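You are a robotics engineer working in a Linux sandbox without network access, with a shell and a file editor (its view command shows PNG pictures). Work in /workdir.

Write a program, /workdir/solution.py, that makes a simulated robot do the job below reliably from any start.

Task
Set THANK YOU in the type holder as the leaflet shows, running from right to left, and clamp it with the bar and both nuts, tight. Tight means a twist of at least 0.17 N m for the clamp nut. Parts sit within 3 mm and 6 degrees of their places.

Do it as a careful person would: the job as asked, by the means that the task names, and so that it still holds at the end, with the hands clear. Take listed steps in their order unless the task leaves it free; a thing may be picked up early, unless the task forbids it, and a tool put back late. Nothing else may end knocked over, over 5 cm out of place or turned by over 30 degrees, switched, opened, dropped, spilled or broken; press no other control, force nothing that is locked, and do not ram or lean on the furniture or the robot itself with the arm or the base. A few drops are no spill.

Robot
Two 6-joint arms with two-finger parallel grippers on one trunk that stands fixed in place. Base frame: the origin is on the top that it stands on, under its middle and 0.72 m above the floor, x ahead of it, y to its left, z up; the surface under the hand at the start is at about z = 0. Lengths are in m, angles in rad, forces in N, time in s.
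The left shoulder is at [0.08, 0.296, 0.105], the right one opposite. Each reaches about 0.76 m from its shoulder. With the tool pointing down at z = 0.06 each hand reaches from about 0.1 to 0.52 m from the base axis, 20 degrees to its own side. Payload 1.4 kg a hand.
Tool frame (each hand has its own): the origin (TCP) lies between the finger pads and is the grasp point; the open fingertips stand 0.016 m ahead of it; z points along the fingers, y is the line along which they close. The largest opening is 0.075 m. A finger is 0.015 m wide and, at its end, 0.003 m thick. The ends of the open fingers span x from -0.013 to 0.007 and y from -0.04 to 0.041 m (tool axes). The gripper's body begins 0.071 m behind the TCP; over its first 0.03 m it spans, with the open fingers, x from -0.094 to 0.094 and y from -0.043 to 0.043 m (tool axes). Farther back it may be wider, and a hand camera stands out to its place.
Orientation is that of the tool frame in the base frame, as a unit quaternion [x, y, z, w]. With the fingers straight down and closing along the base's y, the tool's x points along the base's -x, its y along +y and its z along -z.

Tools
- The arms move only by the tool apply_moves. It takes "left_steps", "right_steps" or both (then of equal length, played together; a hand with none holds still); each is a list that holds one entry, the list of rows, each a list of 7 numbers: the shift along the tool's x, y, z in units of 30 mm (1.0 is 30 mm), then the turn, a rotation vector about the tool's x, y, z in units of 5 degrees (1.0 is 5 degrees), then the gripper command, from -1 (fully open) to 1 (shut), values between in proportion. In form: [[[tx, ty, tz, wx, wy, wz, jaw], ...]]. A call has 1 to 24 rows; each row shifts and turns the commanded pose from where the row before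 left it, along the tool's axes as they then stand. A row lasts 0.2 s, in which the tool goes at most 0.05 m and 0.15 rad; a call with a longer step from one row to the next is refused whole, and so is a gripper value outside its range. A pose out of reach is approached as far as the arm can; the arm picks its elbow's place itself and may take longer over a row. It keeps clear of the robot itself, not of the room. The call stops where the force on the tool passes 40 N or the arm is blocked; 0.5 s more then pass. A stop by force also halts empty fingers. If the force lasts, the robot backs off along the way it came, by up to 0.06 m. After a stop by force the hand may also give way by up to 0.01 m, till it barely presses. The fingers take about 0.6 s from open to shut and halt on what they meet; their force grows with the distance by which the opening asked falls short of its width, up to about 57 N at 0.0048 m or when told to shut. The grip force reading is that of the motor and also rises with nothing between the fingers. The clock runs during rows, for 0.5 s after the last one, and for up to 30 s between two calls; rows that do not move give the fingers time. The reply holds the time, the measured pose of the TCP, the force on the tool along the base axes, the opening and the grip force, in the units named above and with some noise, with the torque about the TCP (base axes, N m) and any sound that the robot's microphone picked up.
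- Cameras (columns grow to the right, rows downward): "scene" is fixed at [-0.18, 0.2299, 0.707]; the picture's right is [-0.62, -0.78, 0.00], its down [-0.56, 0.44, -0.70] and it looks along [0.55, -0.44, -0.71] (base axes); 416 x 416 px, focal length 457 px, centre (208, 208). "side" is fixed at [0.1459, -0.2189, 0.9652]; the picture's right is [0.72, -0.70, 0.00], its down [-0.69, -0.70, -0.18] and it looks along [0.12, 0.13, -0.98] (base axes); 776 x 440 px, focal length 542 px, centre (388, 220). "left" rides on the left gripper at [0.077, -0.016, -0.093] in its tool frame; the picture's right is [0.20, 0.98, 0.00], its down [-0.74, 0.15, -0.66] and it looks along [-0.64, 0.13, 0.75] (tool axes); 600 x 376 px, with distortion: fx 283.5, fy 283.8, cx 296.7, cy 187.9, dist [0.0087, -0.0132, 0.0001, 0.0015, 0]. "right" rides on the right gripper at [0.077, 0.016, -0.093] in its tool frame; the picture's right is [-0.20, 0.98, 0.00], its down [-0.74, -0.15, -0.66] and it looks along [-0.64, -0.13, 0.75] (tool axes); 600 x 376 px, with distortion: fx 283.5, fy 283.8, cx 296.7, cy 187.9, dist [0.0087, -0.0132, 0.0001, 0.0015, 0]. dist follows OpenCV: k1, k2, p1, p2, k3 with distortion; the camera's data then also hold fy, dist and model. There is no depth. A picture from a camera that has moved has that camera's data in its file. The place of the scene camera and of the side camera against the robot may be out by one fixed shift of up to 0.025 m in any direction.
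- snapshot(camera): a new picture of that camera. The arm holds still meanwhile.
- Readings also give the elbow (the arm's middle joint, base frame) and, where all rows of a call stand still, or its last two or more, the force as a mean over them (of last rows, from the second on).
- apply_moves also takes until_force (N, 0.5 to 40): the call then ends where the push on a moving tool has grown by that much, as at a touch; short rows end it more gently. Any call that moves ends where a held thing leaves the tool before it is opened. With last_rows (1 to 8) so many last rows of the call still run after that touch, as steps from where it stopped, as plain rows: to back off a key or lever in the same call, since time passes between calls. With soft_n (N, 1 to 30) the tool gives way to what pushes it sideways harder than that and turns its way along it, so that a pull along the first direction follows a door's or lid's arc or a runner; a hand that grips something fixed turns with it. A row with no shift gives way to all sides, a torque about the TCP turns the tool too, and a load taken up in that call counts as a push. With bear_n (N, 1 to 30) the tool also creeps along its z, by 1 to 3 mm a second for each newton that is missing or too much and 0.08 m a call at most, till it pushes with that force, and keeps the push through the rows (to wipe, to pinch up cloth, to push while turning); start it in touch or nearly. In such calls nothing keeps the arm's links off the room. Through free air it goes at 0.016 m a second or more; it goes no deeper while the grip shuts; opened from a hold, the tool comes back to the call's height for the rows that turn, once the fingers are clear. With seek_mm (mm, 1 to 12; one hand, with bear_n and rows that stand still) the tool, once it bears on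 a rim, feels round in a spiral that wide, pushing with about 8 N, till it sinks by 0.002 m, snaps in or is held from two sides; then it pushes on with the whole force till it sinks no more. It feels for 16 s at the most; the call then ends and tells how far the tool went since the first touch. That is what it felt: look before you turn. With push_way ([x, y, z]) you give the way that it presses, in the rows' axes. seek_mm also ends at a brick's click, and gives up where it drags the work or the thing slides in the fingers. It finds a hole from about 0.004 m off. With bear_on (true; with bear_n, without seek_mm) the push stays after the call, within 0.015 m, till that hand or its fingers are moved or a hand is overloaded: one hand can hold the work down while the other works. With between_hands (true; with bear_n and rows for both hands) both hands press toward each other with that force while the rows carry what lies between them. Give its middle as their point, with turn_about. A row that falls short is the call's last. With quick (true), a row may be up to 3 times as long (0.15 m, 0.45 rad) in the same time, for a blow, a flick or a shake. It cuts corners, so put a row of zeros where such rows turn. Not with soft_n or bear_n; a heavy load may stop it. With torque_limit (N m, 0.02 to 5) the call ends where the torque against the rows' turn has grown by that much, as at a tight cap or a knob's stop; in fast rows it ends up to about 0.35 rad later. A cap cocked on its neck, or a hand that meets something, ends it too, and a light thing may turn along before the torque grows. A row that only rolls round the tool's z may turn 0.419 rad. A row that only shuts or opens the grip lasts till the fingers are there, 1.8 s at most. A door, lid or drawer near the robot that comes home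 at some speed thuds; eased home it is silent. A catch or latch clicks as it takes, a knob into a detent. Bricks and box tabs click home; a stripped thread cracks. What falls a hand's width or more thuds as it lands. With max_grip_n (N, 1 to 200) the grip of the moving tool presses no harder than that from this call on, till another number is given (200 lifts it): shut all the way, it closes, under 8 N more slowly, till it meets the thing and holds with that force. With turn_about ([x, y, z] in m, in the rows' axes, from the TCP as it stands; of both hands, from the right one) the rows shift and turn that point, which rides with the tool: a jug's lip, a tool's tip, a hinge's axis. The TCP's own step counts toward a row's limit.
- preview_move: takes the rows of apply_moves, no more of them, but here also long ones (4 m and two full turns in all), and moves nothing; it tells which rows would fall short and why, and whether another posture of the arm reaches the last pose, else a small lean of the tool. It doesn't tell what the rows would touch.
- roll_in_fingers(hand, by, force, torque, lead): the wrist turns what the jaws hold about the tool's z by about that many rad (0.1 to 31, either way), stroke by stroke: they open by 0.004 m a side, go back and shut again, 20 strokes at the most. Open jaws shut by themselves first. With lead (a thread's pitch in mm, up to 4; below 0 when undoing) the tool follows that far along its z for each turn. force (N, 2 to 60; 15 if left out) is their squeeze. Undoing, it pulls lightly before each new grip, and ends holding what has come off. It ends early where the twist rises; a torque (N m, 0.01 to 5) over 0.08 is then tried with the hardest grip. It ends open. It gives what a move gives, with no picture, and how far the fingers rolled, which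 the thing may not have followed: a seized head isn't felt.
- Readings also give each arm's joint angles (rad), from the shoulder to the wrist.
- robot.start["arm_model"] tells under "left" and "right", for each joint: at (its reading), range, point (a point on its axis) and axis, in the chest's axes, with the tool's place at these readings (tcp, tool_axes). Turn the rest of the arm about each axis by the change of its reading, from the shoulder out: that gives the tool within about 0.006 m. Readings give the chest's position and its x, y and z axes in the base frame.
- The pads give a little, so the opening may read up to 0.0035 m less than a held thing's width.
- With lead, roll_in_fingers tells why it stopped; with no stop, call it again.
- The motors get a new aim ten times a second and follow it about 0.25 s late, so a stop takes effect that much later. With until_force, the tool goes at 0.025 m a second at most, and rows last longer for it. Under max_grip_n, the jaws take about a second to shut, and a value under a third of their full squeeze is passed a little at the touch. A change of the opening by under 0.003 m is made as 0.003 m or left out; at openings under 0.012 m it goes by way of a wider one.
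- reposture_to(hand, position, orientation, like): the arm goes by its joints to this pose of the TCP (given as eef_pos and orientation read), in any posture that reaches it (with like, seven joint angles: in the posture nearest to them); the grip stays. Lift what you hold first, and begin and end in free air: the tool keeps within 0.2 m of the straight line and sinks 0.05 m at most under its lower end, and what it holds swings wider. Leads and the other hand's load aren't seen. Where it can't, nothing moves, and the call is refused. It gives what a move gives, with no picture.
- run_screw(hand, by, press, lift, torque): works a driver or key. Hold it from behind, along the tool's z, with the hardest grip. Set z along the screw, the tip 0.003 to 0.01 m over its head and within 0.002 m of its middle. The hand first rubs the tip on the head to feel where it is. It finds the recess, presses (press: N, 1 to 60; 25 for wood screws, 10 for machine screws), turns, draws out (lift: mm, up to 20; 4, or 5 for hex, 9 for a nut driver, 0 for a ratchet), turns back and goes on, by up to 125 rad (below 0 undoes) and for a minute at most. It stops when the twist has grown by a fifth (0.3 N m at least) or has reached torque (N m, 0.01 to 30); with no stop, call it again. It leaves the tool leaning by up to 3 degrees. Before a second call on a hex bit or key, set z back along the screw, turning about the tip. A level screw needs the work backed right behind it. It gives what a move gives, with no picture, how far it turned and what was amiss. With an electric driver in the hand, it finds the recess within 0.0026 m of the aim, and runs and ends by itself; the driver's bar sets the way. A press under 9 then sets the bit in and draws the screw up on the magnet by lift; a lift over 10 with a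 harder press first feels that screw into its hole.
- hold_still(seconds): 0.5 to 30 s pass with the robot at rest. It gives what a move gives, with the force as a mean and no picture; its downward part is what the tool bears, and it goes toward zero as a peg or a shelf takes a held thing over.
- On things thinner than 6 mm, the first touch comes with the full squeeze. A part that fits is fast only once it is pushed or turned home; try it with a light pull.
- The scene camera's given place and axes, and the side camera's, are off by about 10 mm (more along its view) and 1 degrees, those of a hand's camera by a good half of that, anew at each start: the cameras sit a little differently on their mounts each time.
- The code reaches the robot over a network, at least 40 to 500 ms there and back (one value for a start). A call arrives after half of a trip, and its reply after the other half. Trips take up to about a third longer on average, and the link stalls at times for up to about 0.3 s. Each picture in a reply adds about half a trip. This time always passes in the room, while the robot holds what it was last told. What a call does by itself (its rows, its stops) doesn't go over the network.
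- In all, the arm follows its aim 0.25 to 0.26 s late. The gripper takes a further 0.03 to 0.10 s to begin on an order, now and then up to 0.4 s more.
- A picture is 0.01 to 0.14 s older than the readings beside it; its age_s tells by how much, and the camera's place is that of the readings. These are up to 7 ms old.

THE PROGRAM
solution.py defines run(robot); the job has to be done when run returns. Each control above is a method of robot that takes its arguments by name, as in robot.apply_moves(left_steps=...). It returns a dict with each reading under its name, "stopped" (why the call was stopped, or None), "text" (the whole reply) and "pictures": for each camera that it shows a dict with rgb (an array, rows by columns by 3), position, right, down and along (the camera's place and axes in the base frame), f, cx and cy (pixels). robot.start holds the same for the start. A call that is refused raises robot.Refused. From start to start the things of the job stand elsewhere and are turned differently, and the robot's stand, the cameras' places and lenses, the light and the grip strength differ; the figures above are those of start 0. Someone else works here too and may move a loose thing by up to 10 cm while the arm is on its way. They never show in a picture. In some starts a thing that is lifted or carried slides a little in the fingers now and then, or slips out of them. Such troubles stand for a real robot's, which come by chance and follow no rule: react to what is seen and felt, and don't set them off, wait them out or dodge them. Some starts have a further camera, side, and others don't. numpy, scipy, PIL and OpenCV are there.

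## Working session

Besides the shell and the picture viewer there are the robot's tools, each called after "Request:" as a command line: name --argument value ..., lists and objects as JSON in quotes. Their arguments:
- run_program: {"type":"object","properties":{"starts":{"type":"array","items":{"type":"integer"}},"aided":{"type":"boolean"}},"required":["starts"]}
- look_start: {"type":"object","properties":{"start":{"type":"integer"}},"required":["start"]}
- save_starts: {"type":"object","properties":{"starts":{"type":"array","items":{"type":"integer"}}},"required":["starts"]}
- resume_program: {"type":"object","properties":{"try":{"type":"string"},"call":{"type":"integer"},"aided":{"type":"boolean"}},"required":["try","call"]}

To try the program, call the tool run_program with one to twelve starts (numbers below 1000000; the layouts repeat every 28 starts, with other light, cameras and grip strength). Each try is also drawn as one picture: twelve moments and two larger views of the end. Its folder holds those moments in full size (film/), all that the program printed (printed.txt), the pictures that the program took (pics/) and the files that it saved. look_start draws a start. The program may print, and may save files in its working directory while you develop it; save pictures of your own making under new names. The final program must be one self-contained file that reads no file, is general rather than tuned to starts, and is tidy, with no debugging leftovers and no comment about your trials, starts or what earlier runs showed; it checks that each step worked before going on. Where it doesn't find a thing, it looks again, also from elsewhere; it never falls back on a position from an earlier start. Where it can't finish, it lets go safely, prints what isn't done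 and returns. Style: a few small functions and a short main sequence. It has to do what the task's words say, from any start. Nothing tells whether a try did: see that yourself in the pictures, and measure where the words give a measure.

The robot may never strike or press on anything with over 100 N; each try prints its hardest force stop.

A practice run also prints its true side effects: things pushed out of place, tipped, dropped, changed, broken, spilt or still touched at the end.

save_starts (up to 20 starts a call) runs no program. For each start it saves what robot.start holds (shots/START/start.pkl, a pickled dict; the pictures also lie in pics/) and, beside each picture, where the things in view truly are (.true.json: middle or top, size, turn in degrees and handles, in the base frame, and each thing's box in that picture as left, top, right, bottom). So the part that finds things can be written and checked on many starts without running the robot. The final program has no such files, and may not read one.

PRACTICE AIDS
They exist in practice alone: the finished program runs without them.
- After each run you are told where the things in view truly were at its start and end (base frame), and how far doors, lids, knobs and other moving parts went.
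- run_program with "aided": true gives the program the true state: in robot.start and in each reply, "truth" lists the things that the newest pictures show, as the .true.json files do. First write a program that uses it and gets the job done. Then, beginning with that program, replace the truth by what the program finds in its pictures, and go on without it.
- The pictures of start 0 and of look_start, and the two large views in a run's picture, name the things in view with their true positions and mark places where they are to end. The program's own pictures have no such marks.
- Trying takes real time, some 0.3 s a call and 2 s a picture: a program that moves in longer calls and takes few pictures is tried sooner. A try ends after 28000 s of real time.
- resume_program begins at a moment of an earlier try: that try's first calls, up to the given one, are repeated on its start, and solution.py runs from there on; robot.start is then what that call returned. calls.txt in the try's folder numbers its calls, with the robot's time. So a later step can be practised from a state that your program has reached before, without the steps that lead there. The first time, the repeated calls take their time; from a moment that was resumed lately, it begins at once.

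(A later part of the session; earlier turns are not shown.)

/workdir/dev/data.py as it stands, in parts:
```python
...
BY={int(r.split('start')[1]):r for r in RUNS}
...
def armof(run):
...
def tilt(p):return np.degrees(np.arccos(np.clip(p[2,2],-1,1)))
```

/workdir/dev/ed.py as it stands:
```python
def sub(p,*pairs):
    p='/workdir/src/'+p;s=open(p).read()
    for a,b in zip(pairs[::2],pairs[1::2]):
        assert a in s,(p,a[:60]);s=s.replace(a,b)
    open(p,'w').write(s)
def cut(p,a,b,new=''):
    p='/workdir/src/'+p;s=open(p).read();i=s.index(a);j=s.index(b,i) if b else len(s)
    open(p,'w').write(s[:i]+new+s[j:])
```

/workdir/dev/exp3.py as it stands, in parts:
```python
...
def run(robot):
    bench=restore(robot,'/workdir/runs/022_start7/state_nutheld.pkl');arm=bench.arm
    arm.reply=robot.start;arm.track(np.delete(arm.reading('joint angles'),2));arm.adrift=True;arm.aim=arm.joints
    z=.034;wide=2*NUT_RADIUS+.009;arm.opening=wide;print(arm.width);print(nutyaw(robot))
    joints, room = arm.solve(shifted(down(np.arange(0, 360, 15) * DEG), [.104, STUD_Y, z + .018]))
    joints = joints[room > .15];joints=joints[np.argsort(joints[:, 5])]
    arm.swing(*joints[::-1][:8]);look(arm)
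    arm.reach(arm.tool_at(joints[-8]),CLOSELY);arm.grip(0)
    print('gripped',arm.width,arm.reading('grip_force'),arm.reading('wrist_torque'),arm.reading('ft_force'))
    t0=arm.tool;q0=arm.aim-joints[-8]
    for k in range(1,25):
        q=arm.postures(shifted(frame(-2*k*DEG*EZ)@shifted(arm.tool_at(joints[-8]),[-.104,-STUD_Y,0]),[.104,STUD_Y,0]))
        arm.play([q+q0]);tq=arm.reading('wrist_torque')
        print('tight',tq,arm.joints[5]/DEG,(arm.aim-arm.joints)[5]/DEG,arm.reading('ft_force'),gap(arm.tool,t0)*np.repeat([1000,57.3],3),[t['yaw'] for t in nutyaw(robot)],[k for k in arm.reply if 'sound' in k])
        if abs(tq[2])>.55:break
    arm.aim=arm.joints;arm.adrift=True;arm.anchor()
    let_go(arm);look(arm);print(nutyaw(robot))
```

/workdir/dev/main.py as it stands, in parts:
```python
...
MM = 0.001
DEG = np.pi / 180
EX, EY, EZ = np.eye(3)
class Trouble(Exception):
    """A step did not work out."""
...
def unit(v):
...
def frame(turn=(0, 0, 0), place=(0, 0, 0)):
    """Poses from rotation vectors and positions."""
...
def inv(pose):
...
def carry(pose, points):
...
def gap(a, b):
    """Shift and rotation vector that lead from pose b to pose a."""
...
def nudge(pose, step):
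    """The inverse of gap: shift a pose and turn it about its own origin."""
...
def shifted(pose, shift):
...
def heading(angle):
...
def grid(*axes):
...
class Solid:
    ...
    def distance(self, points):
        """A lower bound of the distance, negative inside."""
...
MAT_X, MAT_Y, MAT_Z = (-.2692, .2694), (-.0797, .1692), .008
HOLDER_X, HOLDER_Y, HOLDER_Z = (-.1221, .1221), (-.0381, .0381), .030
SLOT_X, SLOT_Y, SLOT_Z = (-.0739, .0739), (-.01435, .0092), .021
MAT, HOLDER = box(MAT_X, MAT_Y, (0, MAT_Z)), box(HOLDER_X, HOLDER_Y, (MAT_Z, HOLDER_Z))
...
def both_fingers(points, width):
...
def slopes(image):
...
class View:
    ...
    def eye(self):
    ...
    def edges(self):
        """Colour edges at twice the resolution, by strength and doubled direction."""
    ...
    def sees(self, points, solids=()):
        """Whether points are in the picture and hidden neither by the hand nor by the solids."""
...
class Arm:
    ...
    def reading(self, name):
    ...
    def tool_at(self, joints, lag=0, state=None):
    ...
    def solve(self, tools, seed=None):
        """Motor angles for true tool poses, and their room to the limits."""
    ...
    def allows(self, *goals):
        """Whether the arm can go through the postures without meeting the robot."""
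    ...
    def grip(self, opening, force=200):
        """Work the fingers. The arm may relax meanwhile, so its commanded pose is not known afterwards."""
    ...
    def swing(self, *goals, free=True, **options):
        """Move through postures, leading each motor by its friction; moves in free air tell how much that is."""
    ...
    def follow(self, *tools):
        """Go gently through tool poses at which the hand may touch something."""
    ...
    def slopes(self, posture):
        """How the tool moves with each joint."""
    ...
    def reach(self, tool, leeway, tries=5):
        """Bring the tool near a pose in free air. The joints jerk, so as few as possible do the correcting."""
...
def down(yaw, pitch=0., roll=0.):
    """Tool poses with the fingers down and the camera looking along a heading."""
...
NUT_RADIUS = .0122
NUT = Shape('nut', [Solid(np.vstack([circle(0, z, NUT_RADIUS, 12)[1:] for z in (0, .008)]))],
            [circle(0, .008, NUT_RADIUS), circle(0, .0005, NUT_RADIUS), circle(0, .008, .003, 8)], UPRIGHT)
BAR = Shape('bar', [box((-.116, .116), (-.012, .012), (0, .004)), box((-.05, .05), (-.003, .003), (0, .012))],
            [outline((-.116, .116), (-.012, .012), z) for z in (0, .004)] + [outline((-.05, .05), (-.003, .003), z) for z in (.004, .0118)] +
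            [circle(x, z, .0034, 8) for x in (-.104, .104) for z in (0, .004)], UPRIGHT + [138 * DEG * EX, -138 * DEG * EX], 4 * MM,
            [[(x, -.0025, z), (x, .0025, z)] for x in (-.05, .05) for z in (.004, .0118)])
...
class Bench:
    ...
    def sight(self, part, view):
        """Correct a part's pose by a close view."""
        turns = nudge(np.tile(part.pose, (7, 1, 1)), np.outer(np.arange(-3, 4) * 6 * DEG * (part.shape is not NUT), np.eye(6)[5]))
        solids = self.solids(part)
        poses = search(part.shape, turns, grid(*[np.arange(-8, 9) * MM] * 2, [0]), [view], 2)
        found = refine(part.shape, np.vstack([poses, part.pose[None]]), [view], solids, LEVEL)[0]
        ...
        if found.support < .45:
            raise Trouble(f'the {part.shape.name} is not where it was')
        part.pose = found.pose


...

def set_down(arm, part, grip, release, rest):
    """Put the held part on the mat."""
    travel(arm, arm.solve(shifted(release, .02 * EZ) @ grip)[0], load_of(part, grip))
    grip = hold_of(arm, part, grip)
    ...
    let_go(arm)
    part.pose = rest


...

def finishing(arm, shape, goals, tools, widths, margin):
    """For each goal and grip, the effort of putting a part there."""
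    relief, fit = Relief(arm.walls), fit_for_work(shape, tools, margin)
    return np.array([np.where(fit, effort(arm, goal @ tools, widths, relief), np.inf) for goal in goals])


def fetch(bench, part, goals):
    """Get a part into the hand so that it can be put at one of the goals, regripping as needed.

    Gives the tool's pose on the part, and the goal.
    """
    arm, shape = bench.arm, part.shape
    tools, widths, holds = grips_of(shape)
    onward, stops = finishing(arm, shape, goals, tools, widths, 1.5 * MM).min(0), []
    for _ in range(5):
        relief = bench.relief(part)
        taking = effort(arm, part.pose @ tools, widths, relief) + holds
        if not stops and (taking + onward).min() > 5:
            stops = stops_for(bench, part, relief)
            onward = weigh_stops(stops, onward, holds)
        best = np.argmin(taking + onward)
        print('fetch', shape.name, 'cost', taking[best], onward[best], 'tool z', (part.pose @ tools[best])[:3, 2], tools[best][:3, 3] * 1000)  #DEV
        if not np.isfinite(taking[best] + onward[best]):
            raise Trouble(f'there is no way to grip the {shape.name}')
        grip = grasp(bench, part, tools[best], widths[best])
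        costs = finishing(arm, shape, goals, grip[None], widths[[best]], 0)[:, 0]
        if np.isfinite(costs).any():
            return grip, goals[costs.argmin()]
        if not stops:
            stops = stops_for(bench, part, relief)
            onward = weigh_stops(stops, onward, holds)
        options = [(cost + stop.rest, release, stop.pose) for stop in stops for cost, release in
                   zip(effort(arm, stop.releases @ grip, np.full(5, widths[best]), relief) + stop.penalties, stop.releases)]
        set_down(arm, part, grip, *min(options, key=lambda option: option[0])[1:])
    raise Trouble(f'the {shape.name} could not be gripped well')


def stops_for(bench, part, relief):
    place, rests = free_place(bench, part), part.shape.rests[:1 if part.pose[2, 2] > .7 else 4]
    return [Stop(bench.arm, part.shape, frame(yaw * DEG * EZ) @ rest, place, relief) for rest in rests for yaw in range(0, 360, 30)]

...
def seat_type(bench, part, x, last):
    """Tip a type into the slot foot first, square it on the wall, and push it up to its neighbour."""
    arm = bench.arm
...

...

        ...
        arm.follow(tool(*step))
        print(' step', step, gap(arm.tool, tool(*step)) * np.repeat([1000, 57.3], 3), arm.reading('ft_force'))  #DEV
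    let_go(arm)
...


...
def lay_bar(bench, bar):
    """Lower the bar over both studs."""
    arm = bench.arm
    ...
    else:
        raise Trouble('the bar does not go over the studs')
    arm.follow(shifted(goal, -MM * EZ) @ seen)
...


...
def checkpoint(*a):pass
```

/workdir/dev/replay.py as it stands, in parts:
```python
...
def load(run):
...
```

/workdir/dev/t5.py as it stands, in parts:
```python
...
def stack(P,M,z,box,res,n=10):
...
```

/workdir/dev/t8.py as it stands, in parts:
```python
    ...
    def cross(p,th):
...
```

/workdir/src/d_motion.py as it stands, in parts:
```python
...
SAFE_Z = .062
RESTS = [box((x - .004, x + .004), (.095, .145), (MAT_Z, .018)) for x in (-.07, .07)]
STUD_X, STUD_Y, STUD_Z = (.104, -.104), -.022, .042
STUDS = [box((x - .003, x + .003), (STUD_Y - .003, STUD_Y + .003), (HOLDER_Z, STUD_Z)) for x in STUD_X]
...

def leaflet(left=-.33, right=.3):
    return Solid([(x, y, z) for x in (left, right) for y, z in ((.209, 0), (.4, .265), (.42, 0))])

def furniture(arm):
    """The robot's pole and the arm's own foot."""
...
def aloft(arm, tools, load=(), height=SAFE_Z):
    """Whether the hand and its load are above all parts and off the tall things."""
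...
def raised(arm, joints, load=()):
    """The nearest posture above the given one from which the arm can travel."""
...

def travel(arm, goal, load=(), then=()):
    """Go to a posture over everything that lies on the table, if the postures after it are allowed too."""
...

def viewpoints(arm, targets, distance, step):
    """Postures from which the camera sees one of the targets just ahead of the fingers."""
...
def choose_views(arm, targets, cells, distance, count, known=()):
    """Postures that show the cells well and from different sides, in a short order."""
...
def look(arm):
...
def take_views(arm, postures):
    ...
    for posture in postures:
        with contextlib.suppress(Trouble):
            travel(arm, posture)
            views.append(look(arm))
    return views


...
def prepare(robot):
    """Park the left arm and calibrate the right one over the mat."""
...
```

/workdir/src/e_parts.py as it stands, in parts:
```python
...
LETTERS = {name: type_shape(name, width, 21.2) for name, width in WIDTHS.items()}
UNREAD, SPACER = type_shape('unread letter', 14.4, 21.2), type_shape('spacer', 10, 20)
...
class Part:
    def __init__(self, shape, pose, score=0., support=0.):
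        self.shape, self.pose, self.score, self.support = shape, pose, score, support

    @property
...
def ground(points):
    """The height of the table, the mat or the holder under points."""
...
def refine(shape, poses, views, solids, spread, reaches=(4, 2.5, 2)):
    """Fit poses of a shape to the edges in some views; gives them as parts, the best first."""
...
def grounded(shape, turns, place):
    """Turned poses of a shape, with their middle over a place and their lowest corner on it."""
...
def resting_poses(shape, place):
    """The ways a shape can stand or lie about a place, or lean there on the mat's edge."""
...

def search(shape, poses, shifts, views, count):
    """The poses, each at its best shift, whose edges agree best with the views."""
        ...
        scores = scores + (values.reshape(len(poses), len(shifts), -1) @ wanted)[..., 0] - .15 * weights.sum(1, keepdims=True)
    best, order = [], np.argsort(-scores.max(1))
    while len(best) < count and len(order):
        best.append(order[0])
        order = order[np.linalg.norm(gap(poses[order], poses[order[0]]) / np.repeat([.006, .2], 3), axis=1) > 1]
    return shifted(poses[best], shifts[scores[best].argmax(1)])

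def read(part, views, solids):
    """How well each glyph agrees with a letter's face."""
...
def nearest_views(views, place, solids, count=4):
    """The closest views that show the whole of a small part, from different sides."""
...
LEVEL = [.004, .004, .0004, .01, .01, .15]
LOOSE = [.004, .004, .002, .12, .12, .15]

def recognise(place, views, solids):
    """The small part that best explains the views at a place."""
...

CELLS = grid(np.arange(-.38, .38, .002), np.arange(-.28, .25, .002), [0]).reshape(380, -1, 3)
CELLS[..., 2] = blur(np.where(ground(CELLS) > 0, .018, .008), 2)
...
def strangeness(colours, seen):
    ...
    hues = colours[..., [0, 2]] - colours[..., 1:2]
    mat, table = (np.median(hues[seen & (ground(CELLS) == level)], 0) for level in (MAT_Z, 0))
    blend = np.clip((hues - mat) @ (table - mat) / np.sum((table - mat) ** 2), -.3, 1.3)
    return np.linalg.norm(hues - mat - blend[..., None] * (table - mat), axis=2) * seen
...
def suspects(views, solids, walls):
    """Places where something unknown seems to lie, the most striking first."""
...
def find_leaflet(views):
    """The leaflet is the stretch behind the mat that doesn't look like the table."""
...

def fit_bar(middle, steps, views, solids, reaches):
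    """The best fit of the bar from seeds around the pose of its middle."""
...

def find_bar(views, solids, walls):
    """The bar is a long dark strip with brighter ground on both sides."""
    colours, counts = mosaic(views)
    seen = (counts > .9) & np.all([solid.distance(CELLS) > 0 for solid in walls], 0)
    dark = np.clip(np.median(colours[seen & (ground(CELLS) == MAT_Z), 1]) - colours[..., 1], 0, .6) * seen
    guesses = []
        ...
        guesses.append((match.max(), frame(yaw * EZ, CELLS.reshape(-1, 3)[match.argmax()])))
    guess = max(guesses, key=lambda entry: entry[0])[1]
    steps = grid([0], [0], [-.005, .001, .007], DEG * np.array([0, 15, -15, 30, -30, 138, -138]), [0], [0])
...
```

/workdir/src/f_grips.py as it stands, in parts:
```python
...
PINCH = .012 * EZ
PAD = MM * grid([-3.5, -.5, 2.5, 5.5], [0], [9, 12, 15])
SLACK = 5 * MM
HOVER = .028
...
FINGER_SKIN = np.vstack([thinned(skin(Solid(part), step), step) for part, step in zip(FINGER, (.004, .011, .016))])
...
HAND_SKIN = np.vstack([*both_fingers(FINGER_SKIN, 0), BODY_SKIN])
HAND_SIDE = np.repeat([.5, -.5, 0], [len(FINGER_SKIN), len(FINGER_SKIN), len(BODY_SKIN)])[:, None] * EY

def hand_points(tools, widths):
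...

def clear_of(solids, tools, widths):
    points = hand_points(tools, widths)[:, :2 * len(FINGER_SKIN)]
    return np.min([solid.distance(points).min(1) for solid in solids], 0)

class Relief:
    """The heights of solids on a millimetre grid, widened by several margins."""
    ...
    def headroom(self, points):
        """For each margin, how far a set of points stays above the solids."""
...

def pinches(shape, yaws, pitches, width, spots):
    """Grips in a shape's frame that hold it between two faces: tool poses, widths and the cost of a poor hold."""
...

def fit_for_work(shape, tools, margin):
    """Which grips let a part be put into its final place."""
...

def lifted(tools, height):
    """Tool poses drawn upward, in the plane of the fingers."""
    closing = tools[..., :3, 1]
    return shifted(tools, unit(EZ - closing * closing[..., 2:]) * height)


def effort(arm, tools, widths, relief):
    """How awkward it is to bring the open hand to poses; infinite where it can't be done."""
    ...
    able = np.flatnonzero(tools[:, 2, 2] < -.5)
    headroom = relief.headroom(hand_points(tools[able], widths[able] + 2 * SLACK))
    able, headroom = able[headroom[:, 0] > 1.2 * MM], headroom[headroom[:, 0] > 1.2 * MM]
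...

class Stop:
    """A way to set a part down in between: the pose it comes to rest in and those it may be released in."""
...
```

```bash
cd /workdir/dev; cat > /tmp/e1.py <<'E'
from ed import *
cut('f_grips.py','def pinches(','def fit_for_work','''def pinches(shape, yaws, pitches, width, spots, depths):
    """Grips in a shape's frame that hold it between two faces: tool poses, widths and the cost of a poor hold.

    At each spot the fingers go as far down the shape as they can, and by some millimetres less.
    """
    turns = down(*(grid(yaws, pitches) * DEG).T) @ frame(place=-PINCH)
    tools = (frame(place=MM * spots)[:, None] @ turns).reshape(-1, 4, 4)
    for _ in range(8):
        tools[:, 2, 3] += .5 * MM * (clear_of(shape.solids, tools, width + 2.4 * MM) < 1.1 * MM)
    tools = np.concatenate([shifted(tools, depth * MM * EZ) for depth in depths])
    cover = np.any([solid.distance(carry(tools, PAD)) < 0 for solid in shape.solids], 0).mean(1)
    good = (cover > .4) & (clear_of(shape.solids, tools, width + 2.4 * MM) > 1.1 * MM)
    return tools[good], np.full(good.sum(), width), 2 * (1 - cover[good])


@functools.cache
def grips_of(shape):
    if shape is NUT:
        kinds = [(range(0, 360, 15), range(-40, 41, 10), 2 * NUT_RADIUS, grid([0], [0], [6.1]), (0, .9, 1.7))]
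    elif shape is BAR:
        kinds = [((0, 180), range(-40, 41, 10), .006, grid([0, -25, 25], [0], [9.6]), (0, 1.4))]
    else:
        kinds = [((0, 180), range(0, 360, 6), .018, grid(np.linspace(-4.4, 4.4, 9), [2.5], [14.8]), (0, 1.7)),
                 ((90, 270), range(0, 360, 8), shape.width, grid([0], [0, 2.5, 5], [6.5]), (0, 5, 9.5))]
    return [np.concatenate(column) for column in zip(*[pinches(shape, *kind) for kind in kinds])]


''')
sub('f_grips.py','''HAND_SIDE = np.repeat''','''HAND_DOUBT = .025 * np.linalg.norm(HAND_SKIN - PINCH, axis=1, keepdims=True) * EZ
HAND_SIDE = np.repeat''',
'''    points = hand_points(tools, widths)[:, :2 * len(FINGER_SKIN)]
    return''','''    points = carry(tools, np.vstack(both_fingers(FINGER_SKIN[FINGER_SKIN[:, 2] > -.02], width)))
    return''','def clear_of(solids, tools, widths)','def clear_of(solids, tools, width)',
'''relief.headroom(hand_points(tools[able], widths[able] + 2 * SLACK))''','''relief.headroom(hand_points(tools[able], widths[able] + 2 * SLACK) - HAND_DOUBT)''')
E
python3 /tmp/e1.py 2>&1 || PYTHONPATH=. python3 /tmp/e1.py; export OMP_NUM_THREADS=1; python3 build.py none; python3 x1.py
```

```text
Traceback (most recent call last):
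  File "/tmp/e1.py", line 1, in <module>
    from ed import *
ModuleNotFoundError: No module named 'ed'
1385 lines
1838 1028
[0, 0.07, 0.008] up 1.4 (-48,48)(-30,48) (-48,41)(0,36) (-54,48)(0,48) (-48,41)(-6,36) (-48,48)(-48,30) (-41,48)(-41,6) (-48,54)(-48,0) (-36,48)(-36,6)
[0, 0.07, 0.008] up13 1.4 (-36,59)(-18,59) (-36,54)(12,54) (-36,59)(12,59) (-36,54)(5,54) (-36,59)(-36,42) (-30,59)(-30,18) (-36,66)(-36,12) (-24,59)(-24,18)
[0, 0.07, 0.008] side 0.8 (48,131)(59,131) (48,126)(90,126) (42,131)(90,131) (42,126)(84,126) (48,131)(48,126) (66,131)(66,78) (42,131)(42,78) (59,131)(59,78)
[0.19, 0, 0.008] up 1.4 (-54,41)(-6,36) (-54,48)(0,48) (-48,54)(0,48) (-48,54)(-30,48) (-41,54)(-36,6) (-48,54)(-48,0) (-54,48)(-48,0) (-54,48)(-48,30)
[0.19, 0, 0.008] up13 1.4 (-36,54)(12,54) (-36,59)(12,59) (-36,66)(12,66) (-36,66)(-18,66) (-24,66)(-24,18) (-36,66)(-36,12) (-36,59)(-36,12) (-36,59)(-36,42)
[0.19, 0, 0.008] side 0.8 (42,126)(84,126) (42,131)(90,131) (48,131)(90,131) (48,131)(59,131) (53,131)(53,78) (42,131)(42,78) (42,131)(42,78) (42,131)(42,120)
[0, 0.024, 0.03] up 1.5 (-54,54)(-30,54) (-54,54)(-6,54) (-54,59)(-6,59) (-54,54)(-12,54) (-54,54)(-54,30) (-54,54)(-54,6) (-59,54)(-59,6) (-54,54)(-54,12)
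[0, 0.024, 0.03] up13 1.5 (-41,72)(-18,66) (-41,72)(5,66) (-41,72)(12,72) (-41,72)(5,66) (-41,72)(-41,42) (-41,72)(-41,18) (-42,72)(-41,18) (-41,72)(-41,24)
[0, 0.024, 0.03] side 0.8 (36,131)(59,131) (36,131)(84,131) (36,131)(84,131) (36,131)(78,131) (36,131)(36,120) (36,131)(36,78) (36,131)(36,78) (36,131)(36,90)
[0.2, -0.13, 0] up 1.3 (-48,48)(-18,48) (-48,48)(-12,48) (-41,48)(-24,48) (-36,48)(-36,36) (-48,48)(-48,18) (-48,48)(-48,12) (-48,41)(-48,24) (-48,36)(-36,36)
[0.2, -0.13, 0] up13 1.3 (-36,59)(0,59) (-36,59)(0,59) (-30,59)(-6,59) (-24,59)(-24,53) (-36,59)(-36,29) (-36,59)(-36,24) (-36,59)(-36,36) (-36,48)(-24,48)
[0.2, -0.13, 0] side 0.8 (48,131)(72,131) (48,131)(78,131) (48,131)(66,131) (59,131)(59,126) (48,131)(48,78) (48,131)(48,78) (48,131)(48,90) (48,120)(54,120)
```

```bash
cd /workdir/dev; export PYTHONPATH=/workdir/dev OMP_NUM_THREADS=1; cat > /tmp/e1.py <<'E'
from ed import *
# --- motion: route / travel
cut('d_motion.py','def travel(','def viewpoints','''def route(arm, goal, load=(), then=()):
    """Postures that lead to a goal over all that lies on the table; none if it or those after it can't be reached."""
    start, end = raised(arm, arm.joints, load), raised(arm, goal, load)
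    middle = arm.solve(shifted(down(np.pi / 2), [0, -.03, .13]))[0]
    for blend in (0, .25, .5, .75, 1):
        vias = [np.r_[(posture + blend * (middle - posture))[:5], posture[5]] for posture in (start, end)]
        way = [start, *vias, end]
        path = np.concatenate([np.linspace(a, b, 12)[1:-1] for a, b in itertools.pairwise(way) if np.any(a != b)] + [vias])
        if (blend == 1 or aloft(arm, arm.tool_at(path), load, SAFE_Z - .008).all()) and arm.allows(*way, goal, *then):
            return [*way, goal]
    return []


def approach(arm, tools, height, load=()):
    """Travel to a height over the first of some tool poses that the arm can come down to; gives its index."""
    for index, tool in enumerate(tools):
        (hover, low), room = arm.solve(np.stack([lifted(tool, height), tool]))
        if room.min() > 0 and (way := route(arm, hover, load, [low])):
            arm.swing(*way)
            return index
    raise Trouble('there is no way to a pose')


''')
sub('d_motion.py','''        with contextlib.suppress(Trouble):
            travel(arm, posture)
            views.append(look(arm))
''','''        with contextlib.suppress(Trouble):
            if way := route(arm, posture):
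                arm.swing(*way)
                views.append(look(arm))
''','''def leaflet(''','''def lifted(tools, height):
    """Tool poses drawn upward, in the plane of the fingers."""
    closing = tools[..., :3, 1]
    return shifted(tools, unit(EZ - closing * closing[..., 2:]) * height)


def leaflet(''')
cut('f_grips.py','def lifted(','def effort')
cut('f_grips.py','class Stop',None,'''def finishing(arm, shape, goals, tools, widths, margin):
    """For each goal and grip, the effort of putting a part there."""
    relief, fit = Relief(arm.walls), fit_for_work(shape, tools, margin)
    costs = np.full((len(goals), len(tools)), np.inf)
    costs[:, fit] = [effort(arm, goal @ tools[fit], widths[fit], relief) for goal in goals]
    return costs


def distinct(poses, costs, count):
    """The indices of the cheapest poses that differ clearly from one another."""
    best, order = [], np.argsort(costs)[:np.isfinite(costs).sum()]
    while len(best) < count and len(order):
        best.append(order[0])
        order = order[np.linalg.norm(gap(poses[order], poses[order[0]]) / np.repeat([.006, .2], 3), axis=1) > 1]
    return best


class Stop:
    """A way to set a part down in between: the pose it comes to rest in and those it may be released in."""

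    LEANS = np.array([0 * EX, 13 * EX, -13 * EX, 13 * EY, -13 * EY]) * DEG

    def __init__(self, shape, turn, place):
        upright = turn[2, 2] > .99
        leans = self.LEANS[:5 if upright and shape is not BAR else 1]
        self.pose, self.releases = grounded(shape, turn, place), grounded(shape, turn @ frame(leans), place)
        self.penalties, self.rest = 1.5 * np.any(leans, axis=1), 0 if upright else 5

    def efforts(self, arm, tools, widths, relief):
        return np.array([effort(arm, pose @ tools, widths, relief) for pose in self.releases]) + self.penalties[:, None]


def weigh_stops(arm, shape, stops, relief, final):
    """The cost of getting a part to its place from each grip, by way of as many stops as it takes."""
    tools, widths, holds = grips_of(shape)
    efforts, onward = [stop.efforts(arm, tools, widths, relief) for stop in stops], final
    for _ in range(3):
        for stop, costs in zip(stops, efforts):
            stop.rest = 4 + (costs[0] + holds + onward).min()
        onward = np.min([final] + [costs.min(0) + stop.rest for stop, costs in zip(stops, efforts)], 0)
    return onward
''')
# distinct is shared with search
s=open('/workdir/src/f_grips.py').read();i=s.index('def distinct');j=s.index('class Stop');d=s[i:j]
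sub('f_grips.py',d,'')
sub('e_parts.py','def search(',d+'def search(','''    best, order = [], np.argsort(-scores.max(1))
    while len(best) < count and len(order):
        best.append(order[0])
        order = order[np.linalg.norm(gap(poses[order], poses[order[0]]) / np.repeat([.006, .2], 3), axis=1) > 1]
    return shifted''','''    best = distinct(poses, -scores.max(1), count)
    return shifted''',
'''    def __init__(self, shape, pose, score=0., support=0.):
        self.shape, self.pose, self.score, self.support = shape, pose, score, support
''','''    """A shape at a pose, with the amount and the share of its edges that were seen there."""

    def __init__(self, shape, pose, score=0., support=0.):
        self.shape, self.pose, self.score, self.support = shape, pose, score, support
''')
cut('e_parts.py','def recognise(','CELLS = ','''def bedded(part, views, solids):
    """A part set exactly on level ground if it nearly is; one that is sunk into the ground counts for less."""
    shape, place = part.shape, part.middle
    ups = shape.rests[:, 2, :3]
    up = part.pose[:3, :3] @ ups[np.argmax(ups @ part.pose[2, :3])]
    corners = carry(part.pose, shape.corners)
    level = ground(place)
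    if up[2] > np.cos(7 * DEG) and abs(corners[:, 2].min() - level) < 3 * MM:
        pose = grounded(shape, frame(np.cross(up, EZ)) @ part.pose, np.r_[place[:2], level])
        flat = refine(shape, pose[None], views, solids, LEVEL, (2.5, 2))[0]
        if flat.score > .85 * part.score:
            flat.score = max(flat.score, part.score)
            return flat
    part.score *= np.clip(1.25 + (corners[:, 2].min() - ground(corners).min()) / .004, .3, 1)
    return part


def recognise(place, views, solids):
    """The small part that best explains the views at a place."""
    shifts = grid(*[np.arange(-9, 10, 1.8) * MM] * 2, [0])
    parts = []
    for shape in (NUT, SPACER, UNREAD):
        poses = search(shape, resting_poses(shape, place), shifts, views[:3], 4 if shape is NUT else 12)
        parts += refine(shape, poses, views, solids, LOOSE, (3, 2))
    for part in [part for part in parts if part.shape is UNREAD]:
        match = read(part, views, solids)
        if match.max() > .4:
            parts += refine(list(LETTERS.values())[match.argmax()], part.pose[None], views, solids, LOOSE, (2.5, 2))
    parts = [bedded(part, views, solids) for part in sorted(parts, key=lambda part: -part.score)[:6]]
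    return max(parts, key=lambda part: part.score)


''')
sub('e_parts.py','np.arange(-.38, .38, .002), np.arange(-.28, .25, .002), [0]).reshape(380, -1, 3)','np.arange(-.42, .42, .002), np.arange(-.3, .25, .002), [0]).reshape(420, -1, 3)',
'''    mat, table = (np.median(hues[seen & (ground(CELLS) == level)], 0) for level in (MAT_Z, 0))
''','''    mat, table = (hues[seen & (ground(CELLS) == level)] for level in (MAT_Z, 0))
    if min(len(mat), len(table)) < 100:
        return np.zeros(seen.shape)
    mat, table = np.median(mat, 0), np.median(table, 0)
''','''    seen = (counts > .9) & np.all([solid.distance(CELLS) > 0 for solid in walls], 0)
''','''    seen = (counts > .9) & (ground(CELLS) != SLOT_Z) & np.all([solid.distance(CELLS) > 0 for solid in walls], 0)
''')
cut('e_parts.py','''    guess = max(guesses''',None,'''    return fit_bar(max(guesses, key=lambda entry: entry[0])[1], views, solids)
''')
cut('e_parts.py','def fit_bar','def find_bar','''def fit_bar(middle, views, solids):
    """The best fit of the bar about a guess of its middle's pose: first its roll and height, then its lengthwise place."""
    cover = [view.sees(carry(middle, BAR.edges[:, 0])).sum() / np.linalg.norm(view.eye - middle[:3, 3]) for view in views]
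    views = [views[i] for i in np.argsort(cover)[-6:]]
    rolls = grid([0], [0], [-.005, .001, .007], DEG * np.array([0, 15, -15, 30, -30, 138, -138]), [0], [0])
    near = grid([0], [-.003, 0, .003], [-.004, 0, .004], [-.17, 0, .17], [0], [0])
    lengthwise = np.outer(np.arange(-3, 4) * .004, np.eye(6)[0])
    for steps, reaches in ((rolls, (9, 6, 4, 2.5)), (near, (4, 2.5, 2)), (lengthwise, (4, 2.5, 2))):
        poses = middle @ frame(steps[:, 3:], steps[:, :3]) @ frame(place=-BAR.middle)
        bar = refine(BAR, poses, views, solids, [.02, .02, .008, .1, .1, .1], reaches)[0]
        middle = bar.pose @ frame(place=BAR.middle)
    return bar


''')
E
python3 /tmp/e1.py
cat > ../src/g_bench.py <<'E'


# ---------------------------------------------------------------- what lies on the table

FIXED = [HOLDER, *RESTS, *STUDS]
TABLE = grid(np.arange(-.32, .33, .03), np.arange(-.23, .22, .03), [.015])


def apart(a, b):
    return np.linalg.norm((np.asarray(a) - b)[..., :2], axis=-1)


class Bench:
    """The arm and what it knows of the parts: those still loose, those in place and the one in the hand."""

    def __init__(self, arm):
        self.arm, self.loose, self.placed, self.surveys = arm, [], [], 0
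        self.held = self.grip = None

    def solids(self, but=None):
        return FIXED + [solid for part in self.loose + self.placed if part is not but for solid in part.solids]

    def relief(self, but=None):
        return Relief([MAT, *self.solids(but), *self.arm.walls])

    def survey(self, views=()):
        """Look over the whole table, each time from other places and a little farther out."""
        arm, scale = self.arm, [1 + .09 * (self.surveys % 3)] * 2 + [1]
        targets = grid(np.linspace(-.27, .27, 7), np.linspace(-.17, .17, 5), [.015]) * scale
        views = [*views, *take_views(arm, choose_views(arm, targets, TABLE * scale, .21, 22 - len(views), views))]
        self.surveys += 1
        arm.walls[0] = find_leaflet(views)
        if all(part.shape is not BAR for part in self.placed):
            self.loose = [part for part in self.loose if part.shape is not BAR] + [find_bar(views, FIXED, arm.walls)]
        self.scan(views, np.zeros(3), 1)
        self.loose.sort(key=lambda part: -part.pose[2, 2])

    def scan(self, views, middle, radius):
        """Recognise anew the small parts that lie about a place."""
        known = [part for part in self.loose if part.shape is not BAR and apart(part.middle, middle) < radius]
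        tried = [part.middle for part in known if self.examine(part.middle, views, part)]
        for _ in range(2):
            places = suspects(views, self.solids(), self.arm.walls)
            for place in places[apart(places, middle) < radius][:25]:
                if all(apart(place, other) > .008 for other in tried) and all(apart(place, part.middle) > .016 for part in self.loose):
                    tried.append(place)
                    self.examine(place, views)

    def examine(self, place, views, former=None):
        """Note the part that the views show at a place, if any, instead of a former one."""
        solids = self.solids(former)
        views = nearest_views(views, place, solids)
        if len(views) < 2:
            return False
        part = recognise(place, views, solids + [MAT])
        self.loose = [other for other in self.loose if other is not former]
        found = part.score > 22 and part.support > .51 and all(solid.distance(part.middle) > 0 for solid in solids[1:])
        if found or former: print('examine', found, former and former.shape.name, part.shape.name, part.middle * 1000, round(np.arccos(min(1, part.pose[2, 2])) / DEG), round(part.score), round(part.support, 2), len(views))  #DEV
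        self.loose += [part] * bool(found)
        return found

    def inspect(self, part):
        """Look at a loose part's place from several sides and note what is there now."""
        arm, long = self.arm, part.shape is BAR
        targets = carry(part.pose, part.shape.middle + np.outer([-.09, 0, .09] if long else [0], EX))
        cells = (targets[:, None] + grid([-.02, 0, .02], [-.02, 0, .02], [0])).reshape(-1, 3)
        views = take_views(arm, choose_views(arm, targets, cells, .17, 4 if long else 3))
        if not long:
            self.scan(views, part.middle, .06)
        elif views:
            self.loose.remove(part)
            bar = fit_bar(part.pose @ frame(place=BAR.middle), views, self.solids())
            print('inspect bar', gap(bar.pose, part.pose) * np.repeat([1000, 57.3], 3), round(bar.score), round(bar.support, 2))  #DEV
            self.loose += [bar] * bool(bar.support > .45)

    def candidates(self, shape):
        kinds = [shape] if shape in (NUT, BAR) else [shape, UNREAD]
        return [part for kind in kinds for part in self.loose if part.shape is kind]

    def find(self, shape):
        """A loose part of a shape, or else a type that can't be read as it lies, just seen from close by."""
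        for search_again in (False, True, True, True):
            if search_again:
                self.survey()
            for part in self.candidates(shape):
                if part in self.loose:
                    self.inspect(part)
                for found in self.candidates(shape):
                    if apart(found.middle, part.middle) < .03:
                        return found
        raise Trouble(f'the {shape.name} is not found')

    def sight(self, part, view):
        """Correct a part's pose by a close view."""
        turns = nudge(np.tile(part.pose, (7, 1, 1)), np.outer(np.arange(-3, 4) * 6 * DEG * (part.shape is not NUT), np.eye(6)[5]))
        poses = search(part.shape, turns, grid(*[np.arange(-8, 9) * MM] * 2, [0]), [view], 2)
        found = refine(part.shape, np.vstack([poses, part.pose[None]]), [view], self.solids(part), LEVEL if view.support > .5 else LOOSE)[0]
        print('sight', part.shape.name, gap(found.pose, part.pose) * np.repeat([1000, 57.3], 3), round(found.score), round(found.support, 2), round(view.support, 2))  #DEV
        if found.support < .45:
            raise Trouble(f'the {part.shape.name} is not where it was')
        part.pose = found.pose

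    def free_places(self, part):
        """Places on the mat with room around them, the best first; for the bar, its rests."""
        if part.shape is BAR:
            return [np.array([0, .12, .018])]
        places = grid(np.arange(-.24, .241, .01), np.arange(-.06, .15, .01), [MAT_Z])
        room = np.min([solid.distance(places + .006 * EZ) for solid in self.solids(part)], 0)
        costs = .05 * apart(places, [0, 0, 0]) - np.minimum(room, .045)
        return places[distinct(frame(place=places / 15), costs, 3)]

    def release(self, pose):
        """Note that the held part has left the hand, about at a pose."""
        part, self.held = self.held, None
        part.pose = pose
        self.loose.insert(0, part)
        return part

    def accept(self, part):
        self.loose.remove(part)
        self.placed.append(part)
E
cat > ../src/h_hands.py <<'E'


# ---------------------------------------------------------------- picking and placing

ROUGHLY, CLOSELY = MM * np.array([[2.5, 2.5, 3, 30, 30, 30], [1.2, 1.2, 1, 25, 25, 25]])
FIRM = np.array([1, .5, .5, 20, 10, 20]) * MM
SLID = np.array([3, .5, 2, 30, 150, 30]) * MM


def check_hold(bench):
    """Look at the held part and correct the tool's pose on it, allowing for a slide in the fingers."""
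    arm, shape, pose = bench.arm, bench.held.shape, inv(bench.grip)
    view = copy.copy(look(arm))
    view.pose = view.mount
    slides = np.zeros((35, 6))
    slides[:, [0, 4]] = grid(np.arange(-3, 4) * .002, [0, -.12, .12, -.3, .3])
    firm = refine(shape, pose[None], [view], [], FIRM * (1 if shape is BAR else [1, 1, 1, 1, 4, 1]), (3, 2))[0]
    slid = refine(shape, nudge(np.tile(pose, (35, 1, 1)), slides), [view], [], SLID, (5, 3, 2))[0]
    found = slid if slid.score > 1.15 * firm.score + 1 else firm
    print('hold', shape.name, gap(found.pose, pose) * np.repeat([1000, 57.3], 3), round(firm.score), round(slid.score), round(found.support, 2), arm.width)  #DEV
    if arm.width < 2 * MM or found.support < .35:
        raise Trouble(f'the {shape.name} is not in the hand')
    bench.grip = inv(found.pose)


def grasp(bench, part, grips, widths):
    """Pick a part up by the first of some grips that the arm gets to."""
    arm = bench.arm
    arm.opening = widths[0] + 2 * SLACK
    chosen = approach(arm, part.pose @ grips, HOVER)
    arm.opening = widths[chosen] + 2 * SLACK
    for height, leeway in ((.012, ROUGHLY), (0, CLOSELY)):
        bench.sight(part, look(arm))
        arm.reach(lifted(part.pose @ grips[chosen], height), leeway)
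    arm.grip(0)
    bench.loose.remove(part)
    bench.held, bench.grip = part, inv(part.pose) @ arm.tool
    arm.follow(shifted(arm.tool, HOVER * EZ))
    check_hold(bench)


def carry_over(bench, poses, height):
    """Bring the held part to a height over the first of some poses that the arm gets to; gives its index."""
    return approach(bench.arm, poses @ bench.grip, height, [carry(inv(bench.grip), bench.held.shape.corners)])


def let_go(bench, pose, slack=4 * MM):
    """Open the fingers a little and draw them off the part, which is left at a pose."""
    bench.arm.grip(bench.arm.width + 2 * slack)
    part = bench.release(pose)
    bench.arm.follow(lifted(bench.arm.tool, HOVER))
    return part


def stops_at(part, place):
    rests = part.shape.rests[:1 if part.pose[2, 2] > .7 or part.shape is BAR else 4]
    yaws = {BAR: (0, 180), NUT: range(0, 360, 60)}.get(part.shape, range(0, 360, 30))
    return [Stop(part.shape, frame(yaw * DEG * EZ) @ rest, place) for rest in rests for yaw in yaws]


def set_down(bench, stops):
    """Put the held part down at the best of some stops."""
    arm, relief = bench.arm, bench.relief()
    costs = np.concatenate([stop.efforts(arm, bench.grip[None], np.array([arm.width]), relief)[:, 0] + stop.rest for stop in stops])
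    releases = np.concatenate([stop.releases for stop in stops])
    rests = np.array([stop.pose for stop in stops for _ in stop.releases])
    best = distinct(releases, costs, 8)
    best = best[carry_over(bench, releases[best], .02)]
    print('set_down', costs[best], releases[best][:3, 3] * 1000, releases[best][:3, 2], (releases[best] @ bench.grip)[:3, 2])  #DEV
    with contextlib.suppress(Trouble):
        check_hold(bench)
    arm.reach(shifted(releases[best], .005 * EZ) @ bench.grip, ROUGHLY)
    arm.follow(shifted(releases[best], -MM * EZ) @ bench.grip)
    let_go(bench, rests[best])


def plan(bench, part, goals, directly=True):
    """For each grip of a loose part, the cost of getting it to one of the goals; and the stops to use on the way."""
    arm, relief, stops = bench.arm, bench.relief(part), []
    tools, widths, holds = grips_of(part.shape)
    taking = effort(arm, part.pose @ tools, widths, relief) + holds
    final = finishing(arm, part.shape, goals, tools, widths, 1.5 * MM).min(0)
    costs = taking + final
    for place in bench.free_places(part):
        if costs.min() < (14 if stops else 5 * directly):
            break
        stops += stops_at(part, place)
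        costs = taking + weigh_stops(arm, part.shape, stops, relief, final)
    print('plan', part.shape.name, len(stops), costs.min(), taking[costs.argmin()], 'tool z', (part.pose @ tools[costs.argmin()])[:3, 2], tools[costs.argmin()][:3, 3] * 1000)  #DEV
    return costs, stops


def fetch(bench, shape, goals):
    """Get a part into the hand so that it can be put at one of the goals, regripping as needed; gives that goal."""
    for _ in range(7):
        part = bench.find(shape)
        tools, widths, _ = grips_of(part.shape)
        costs, stops = plan(bench, part, goals, part.shape is shape)
        best = distinct(tools, costs, 12)
        if not best:
            raise Trouble(f'there is no way to grip the {shape.name}')
        grasp(bench, part, tools[best], widths[best])
        costs = finishing(bench.arm, part.shape, goals, bench.grip[None], np.array([bench.arm.width]), 0)[:, 0]
        if part.shape is shape and np.isfinite(costs).any():
            return goals[costs.argmin()]
        set_down(bench, stops or stops_at(part, bench.free_places(part)[0]))
    raise Trouble(f'the {shape.name} could not be gripped well')


def rise(arm):
    with contextlib.suppress(Trouble):
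        arm.swing(raised(arm, arm.joints), free=False, pace=.4)


def recover(bench):
    """After a mishap, put down what is in the hand, or note where it was lost, and get the hand clear."""
    arm, part = bench.arm, bench.held
    if part and arm.width > 2 * MM:
        rise(arm)
        with contextlib.suppress(Trouble):
            set_down(bench, [stop for place in bench.free_places(part) for stop in stops_at(part, place)])
    if arm.opening == 0:
        arm.grip(max(arm.width, .02) + 2 * SLACK)
    if bench.held:
        pose = arm.tool @ inv(bench.grip)
        bench.release(grounded(part.shape, pose, np.r_[pose[:2, 3], ground(pose[:3, 3])]))
    rise(arm)


def attempt(step, bench, *arguments):
    """Do a step, starting it anew after a mishap."""
    for tries_left in range(4, -1, -1):
        try:
            return step(bench, *arguments)
        except Trouble as trouble:
            print(f'{step.__name__}: {trouble}')
            recover(bench)
            if not tries_left:
                raise
E
cat > ../src/i_job.py <<'E'


# ---------------------------------------------------------------- the job

ROW = [SPACER, *map(LETTERS.get, 'THANK'), SPACER, *map(LETTERS.get, 'YOU'), SPACER]
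ROW_X = SLOT_X[1] - np.cumsum([shape.width for shape in ROW]) + [shape.width / 2 for shape in ROW]
SEATED_Z = HOLDER_Z + .004
TWIST = .26


def seat_type(bench, index):
    """Tip a type into the slot foot first, square it on the wall, and push it up to its neighbour."""
    arm, x = bench.arm, ROW_X[index]
    goal = fetch(bench, ROW[index], frame(place=[[x, np.mean(SLOT_Y), SLOT_Z]]))

    def pose(along_slot, off_wall, over_rim, tilt=0):
        foot = np.array([x, SLOT_Y[0], HOLDER_Z]) + MM * np.array([along_slot, off_wall, over_rim])
        return frame(tilt * DEG * EX, foot) @ frame(place=.0115 * EY)

    carry_over(bench, pose(-6, 3, 3, 12)[None], .015)
    check_hold(bench)
    arm.reach(pose(-6, 3, 3, 12) @ bench.grip, CLOSELY)
    check_hold(bench)
    side = -6
    if index == len(ROW) - 1:
        arm.follow(pose(2, 3, 3, 12) @ bench.grip)
        side = 1
    for step in ((side, 3, -3.5, 12), (side, -2, -3.5, 12), (side, -1.5, -4), (side, -.5, -8), (3, 0, -8), (0, 0, -9.5)):
        arm.follow(pose(*step) @ bench.grip)
        print(' step', step, gap(arm.tool, pose(*step) @ bench.grip) * np.repeat([1000, 57.3], 3), arm.reading('ft_force'))  #DEV
    part = let_go(bench, goal)
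    bench.sight(part, look(arm))
    if np.any(np.abs(gap(part.pose, shifted(goal, -MM * EX))) > [.003, .002, .002, .09, .09, .09]):
        raise Trouble(f'the {part.shape.name} does not sit in the slot')
    bench.accept(part)


def peck(bench, entry, leeway, depth):
    """Hover over the pose at which a hole meets its stud, then sink on the shoulder alone, which keeps the aim.

    Gives the pose that the held part gets to.
    """
    arm = bench.arm
    arm.follow(shifted(entry, .007 * EZ) @ bench.grip)
    check_hold(bench)
    tool = entry @ bench.grip
    posture = arm.postures(tool)
    upward = np.eye(6)[1] / arm.slopes(posture)[1, 2]
    arm.reach(arm.tool_at(posture + .004 * upward), leeway, 8)
    arm.swing(arm.posture + (tool[2, 3] - depth - arm.tool[2, 3]) * upward, free=False, pace=.1)
    check_hold(bench)
    print('peck', gap(arm.tool @ inv(bench.grip), entry) * np.repeat([1000, 57.3], 3))  #DEV
    return arm.tool @ inv(bench.grip)


def dithers(count):
    """Small shifts on a widening spiral, for tries after the first ones."""
    turns = np.maximum(0, np.arange(count) - 2)
    return .5 * MM * np.sqrt(turns)[:, None] * heading(2.4 * turns)


def lay_bar(bench):
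    """Lower the bar over both studs."""
    goal = fetch(bench, BAR, frame(np.outer([0, np.pi], EZ), [0, STUD_Y, HOLDER_Z]))
    entry = shifted(goal, (STUD_Z - HOLDER_Z) * EZ)
    carry_over(bench, entry[None], .018)
    for shift in dithers(14):
        pose = peck(bench, shifted(entry, shift), MM * np.array([.8, .8, 2.5, 20, 10, 7]), .007)
        if carry(pose, np.outer(STUD_X, EX))[:, 2].max() < STUD_Z - .003:
            break
    else:
        raise Trouble('the bar does not go over the studs')
    bench.arm.follow(shifted(goal, -MM * EZ) @ bench.grip)
    let_go(bench, goal, 3 * MM)
    bar = bench.find(BAR)
    if np.abs(carry(bar.pose, BAR.corners) - carry(goal, BAR.corners)).max() > 2.5 * MM:
        raise Trouble('the bar does not lie on the holder')
    bar.pose = goal
    bench.accept(bar)


def nut_height(arm, x):
    """How high the nut on a stud is."""
    seeds = frame(place=grid([x], [STUD_Y], np.arange(SEATED_Z, STUD_Z, MM)))
    nut = refine(NUT, seeds, [look(arm)], [], [.0003, .0003, .002, .01, .01, .1])[0]
    print('nut', nut.pose[:3, 3] * 1000, round(nut.support, 2))  #DEV
    if nut.support < .45:
        raise Trouble('the nut is not on its stud')
    return nut.pose[2, 3]


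def ring(arm, x, height):
    """The postures, in clockwise order, in which the fingers hold a nut on a stud."""
    joints, room = arm.solve(shifted(down(np.arange(0, 360, 7.5) * DEG), [x, STUD_Y, height + .018]))
    joints = joints[room > .15]
    return joints[np.argsort(joints[:, 5])]


def wind_to(arm, postures, index):
    """Turn the open hand about a nut to one of its postures."""
    now = np.abs(postures[:, 5] - arm.joints[5]).argmin()
    arm.swing(*postures[np.linspace(now, index, abs(now - index) + 1).astype(int)])


def spin(arm, x, height):
    """Turn a nut through one stroke with a grip so light that it slips once the nut is seated."""
    arm.reach(arm.tool_at(ring(arm, x, height)[0]), CLOSELY)
    arm.grip(0, 10)
    with contextlib.suppress(Trouble):
        arm.swing(*ring(arm, x, max(SEATED_Z, height - .6 * MM))[1:], free=False)
    arm.grip(2 * NUT_RADIUS + 2 * SLACK)


def tighten(arm, x):
    """Turn a seated nut with the full grip; gives the twist beyond what the same turn takes with open fingers."""
    postures = ring(arm, x, SEATED_Z)
    first = np.abs(postures[:, 5] + 20 * DEG).argmin()

    def twists(limits):
        for posture, limit in zip(postures[first + 1:], limits):
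            arm.swing(posture, free=False, pace=.3)
            yield arm.reading('wrist_torque')[2]
            print(' twist', arm.reading('wrist_torque'), limit, arm.reading('ft_force'), [k for k in arm.reply if 'sound' in k])  #DEV
            if arm.reading('wrist_torque')[2] > limit:
                return

    wind_to(arm, postures, first)
    idle = np.array(list(twists([np.inf] * 7)))
    wind_to(arm, postures, first)
    look(arm)
    arm.reach(arm.tool_at(postures[first]), CLOSELY)
    arm.grip(0)
    twist = max(loaded - empty for loaded, empty in zip(twists(idle + TWIST), idle))
    arm.grip(2 * NUT_RADIUS + 2 * SLACK)
    return twist


def put_nut(bench, x):
    """Set a nut on a stud."""
    goal = fetch(bench, NUT, frame(np.outer(np.arange(0, 360, 30) * DEG, EZ), [x, STUD_Y, STUD_Z]))
    carry_over(bench, goal[None], .015)
    for shift in dithers(10):
        if peck(bench, shifted(goal, shift), MM * np.array([.7, .7, 2.5, 25, 25, 100]), .005)[2, 3] < STUD_Z - MM:
            break
    else:
        raise Trouble('the nut does not go on its stud')
    bench.arm.grip(2 * NUT_RADIUS + 2 * SLACK)
    nut = bench.release(goal)
    nut_height(bench.arm, x)
    bench.accept(nut)


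def clamp(bench, x):
    """Put a nut on a stud, unless one is there, run it down and tighten it."""
    arm = bench.arm
    nut = next((part for part in bench.placed if part.shape is NUT and apart(part.middle, [x, STUD_Y, 0]) < .01), None)
    if nut:
        arm.opening = 2 * NUT_RADIUS + 2 * SLACK
        approach(arm, arm.tool_at(ring(arm, x, STUD_Z)), HOVER)
    else:
        put_nut(bench, x)
    height = nut_height(arm, x)
    for _ in range(18):
        wind_to(arm, ring(arm, x, height + MM), 0)
        height = nut_height(arm, x)
        spin(arm, x, height)
        if height < SEATED_Z + .4 * MM and tighten(arm, x) > .8 * TWIST:
            return rise(arm)
    raise Trouble('the nut does not get tight')


def run(robot):
    steps = [(f'the {shape.name} at place {index + 1} from the right', seat_type, index) for index, shape in enumerate(ROW)]
    steps += [('the bar', lay_bar), ('the right nut', clamp, STUD_X[0]), ('the left nut', clamp, STUD_X[1])]
    try:
        arm, views = prepare(robot)
        bench = Bench(arm)
        bench.survey(views)
        while steps:
            checkpoint(bench, 14 - len(steps))  #DEV
            attempt(steps[0][1], bench, *steps[0][2:])
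            steps.pop(0)
        print('THANK YOU is set and clamped.')
    except Trouble as trouble:
        print(f'Stopped, as {trouble}. Not done: {", ".join(step[0] for step in steps)}.')
E
python3 build.py none; cat > x2.py <<'E'
from data import *
import io
P={**pickle.load(open('../tmp/parts_a.pkl','rb')),**pickle.load(open('../tmp/parts_b.pkl','rb'))}
SH={s.name:s for s in [*LETTERS.values(),UNREAD,SPACER,NUT,BAR]}
def mute(f,*a):
    with contextlib.redirect_stdout(io.StringIO()):return f(*a)
def bench_of(s):
    A=armof(BY[s]);A.walls=[find_leaflet(survey(BY[s])),*furniture(A)];B=Bench(A);B.loose=[Part(SH[n],p) for n,p in P[s]];B.loose.sort(key=lambda p:-p.pose[2,2]);return B
if __name__=='__main__':
  for s in map(int,sys.argv[1:]):
    B=bench_of(s);out=[];t0=time.time()
    jobs=[(sh,frame(place=[[x,np.mean(SLOT_Y),SLOT_Z]])) for sh,x in zip(ROW,ROW_X)]+[(BAR,frame(np.outer([0,np.pi],EZ),[0,STUD_Y,HOLDER_Z]))]+[(NUT,frame(np.outer(np.arange(0,360,30)*DEG,EZ),[x,STUD_Y,STUD_Z])) for x in STUD_X]
    for sh,G in jobs:
        c=B.candidates(sh)
        if not c:out.append(sh.name[:2]+'?');continue
        p=c[0];costs,stops=mute(plan,B,p,G,p.shape is sh);m=costs.min()
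        out.append(f'{sh.name[:2]}{m:.0f}'+(f'[{len(stops)},T{tilt(p.pose):.0f}]' if stops else ''))
        B.loose.remove(p);B.placed.append(Part(sh,G[0]))
    print(s,round(time.time()-t0),*out,flush=True)
E
(python3 x2.py 0 1 2 3 4 5 6 8 9 10 12 13 14 > ../tmp/a.txt 2>&1 &) ; timeout 560 python3 x2.py 15 16 17 18 19 20 21 22 23 25 26 27 39; cat ../tmp/a.txt
```

```text
1658 lines
Traceback (most recent call last):
  File "/workdir/dev/x2.py", line 1, in <module>
    from data import *
  File "/workdir/dev/data.py", line 1, in <module>
    from replay import *
  File "/workdir/dev/replay.py", line 1, in <module>
    import pickle,cv2,numpy as np,sys,glob,os
ModuleNotFoundError: No module named 'cv2'Traceback (most recent call last):
  File "/workdir/dev/x2.py", line 1, in <module>
    from data import *
  File "/workdir/dev/data.py", line 1, in <module>
    from replay import *
  File "/workdir/dev/replay.py", line 1, in <module>
    import pickle,cv2,numpy as np,sys,glob,os
ModuleNotFoundError: No module named 'cv2'
```

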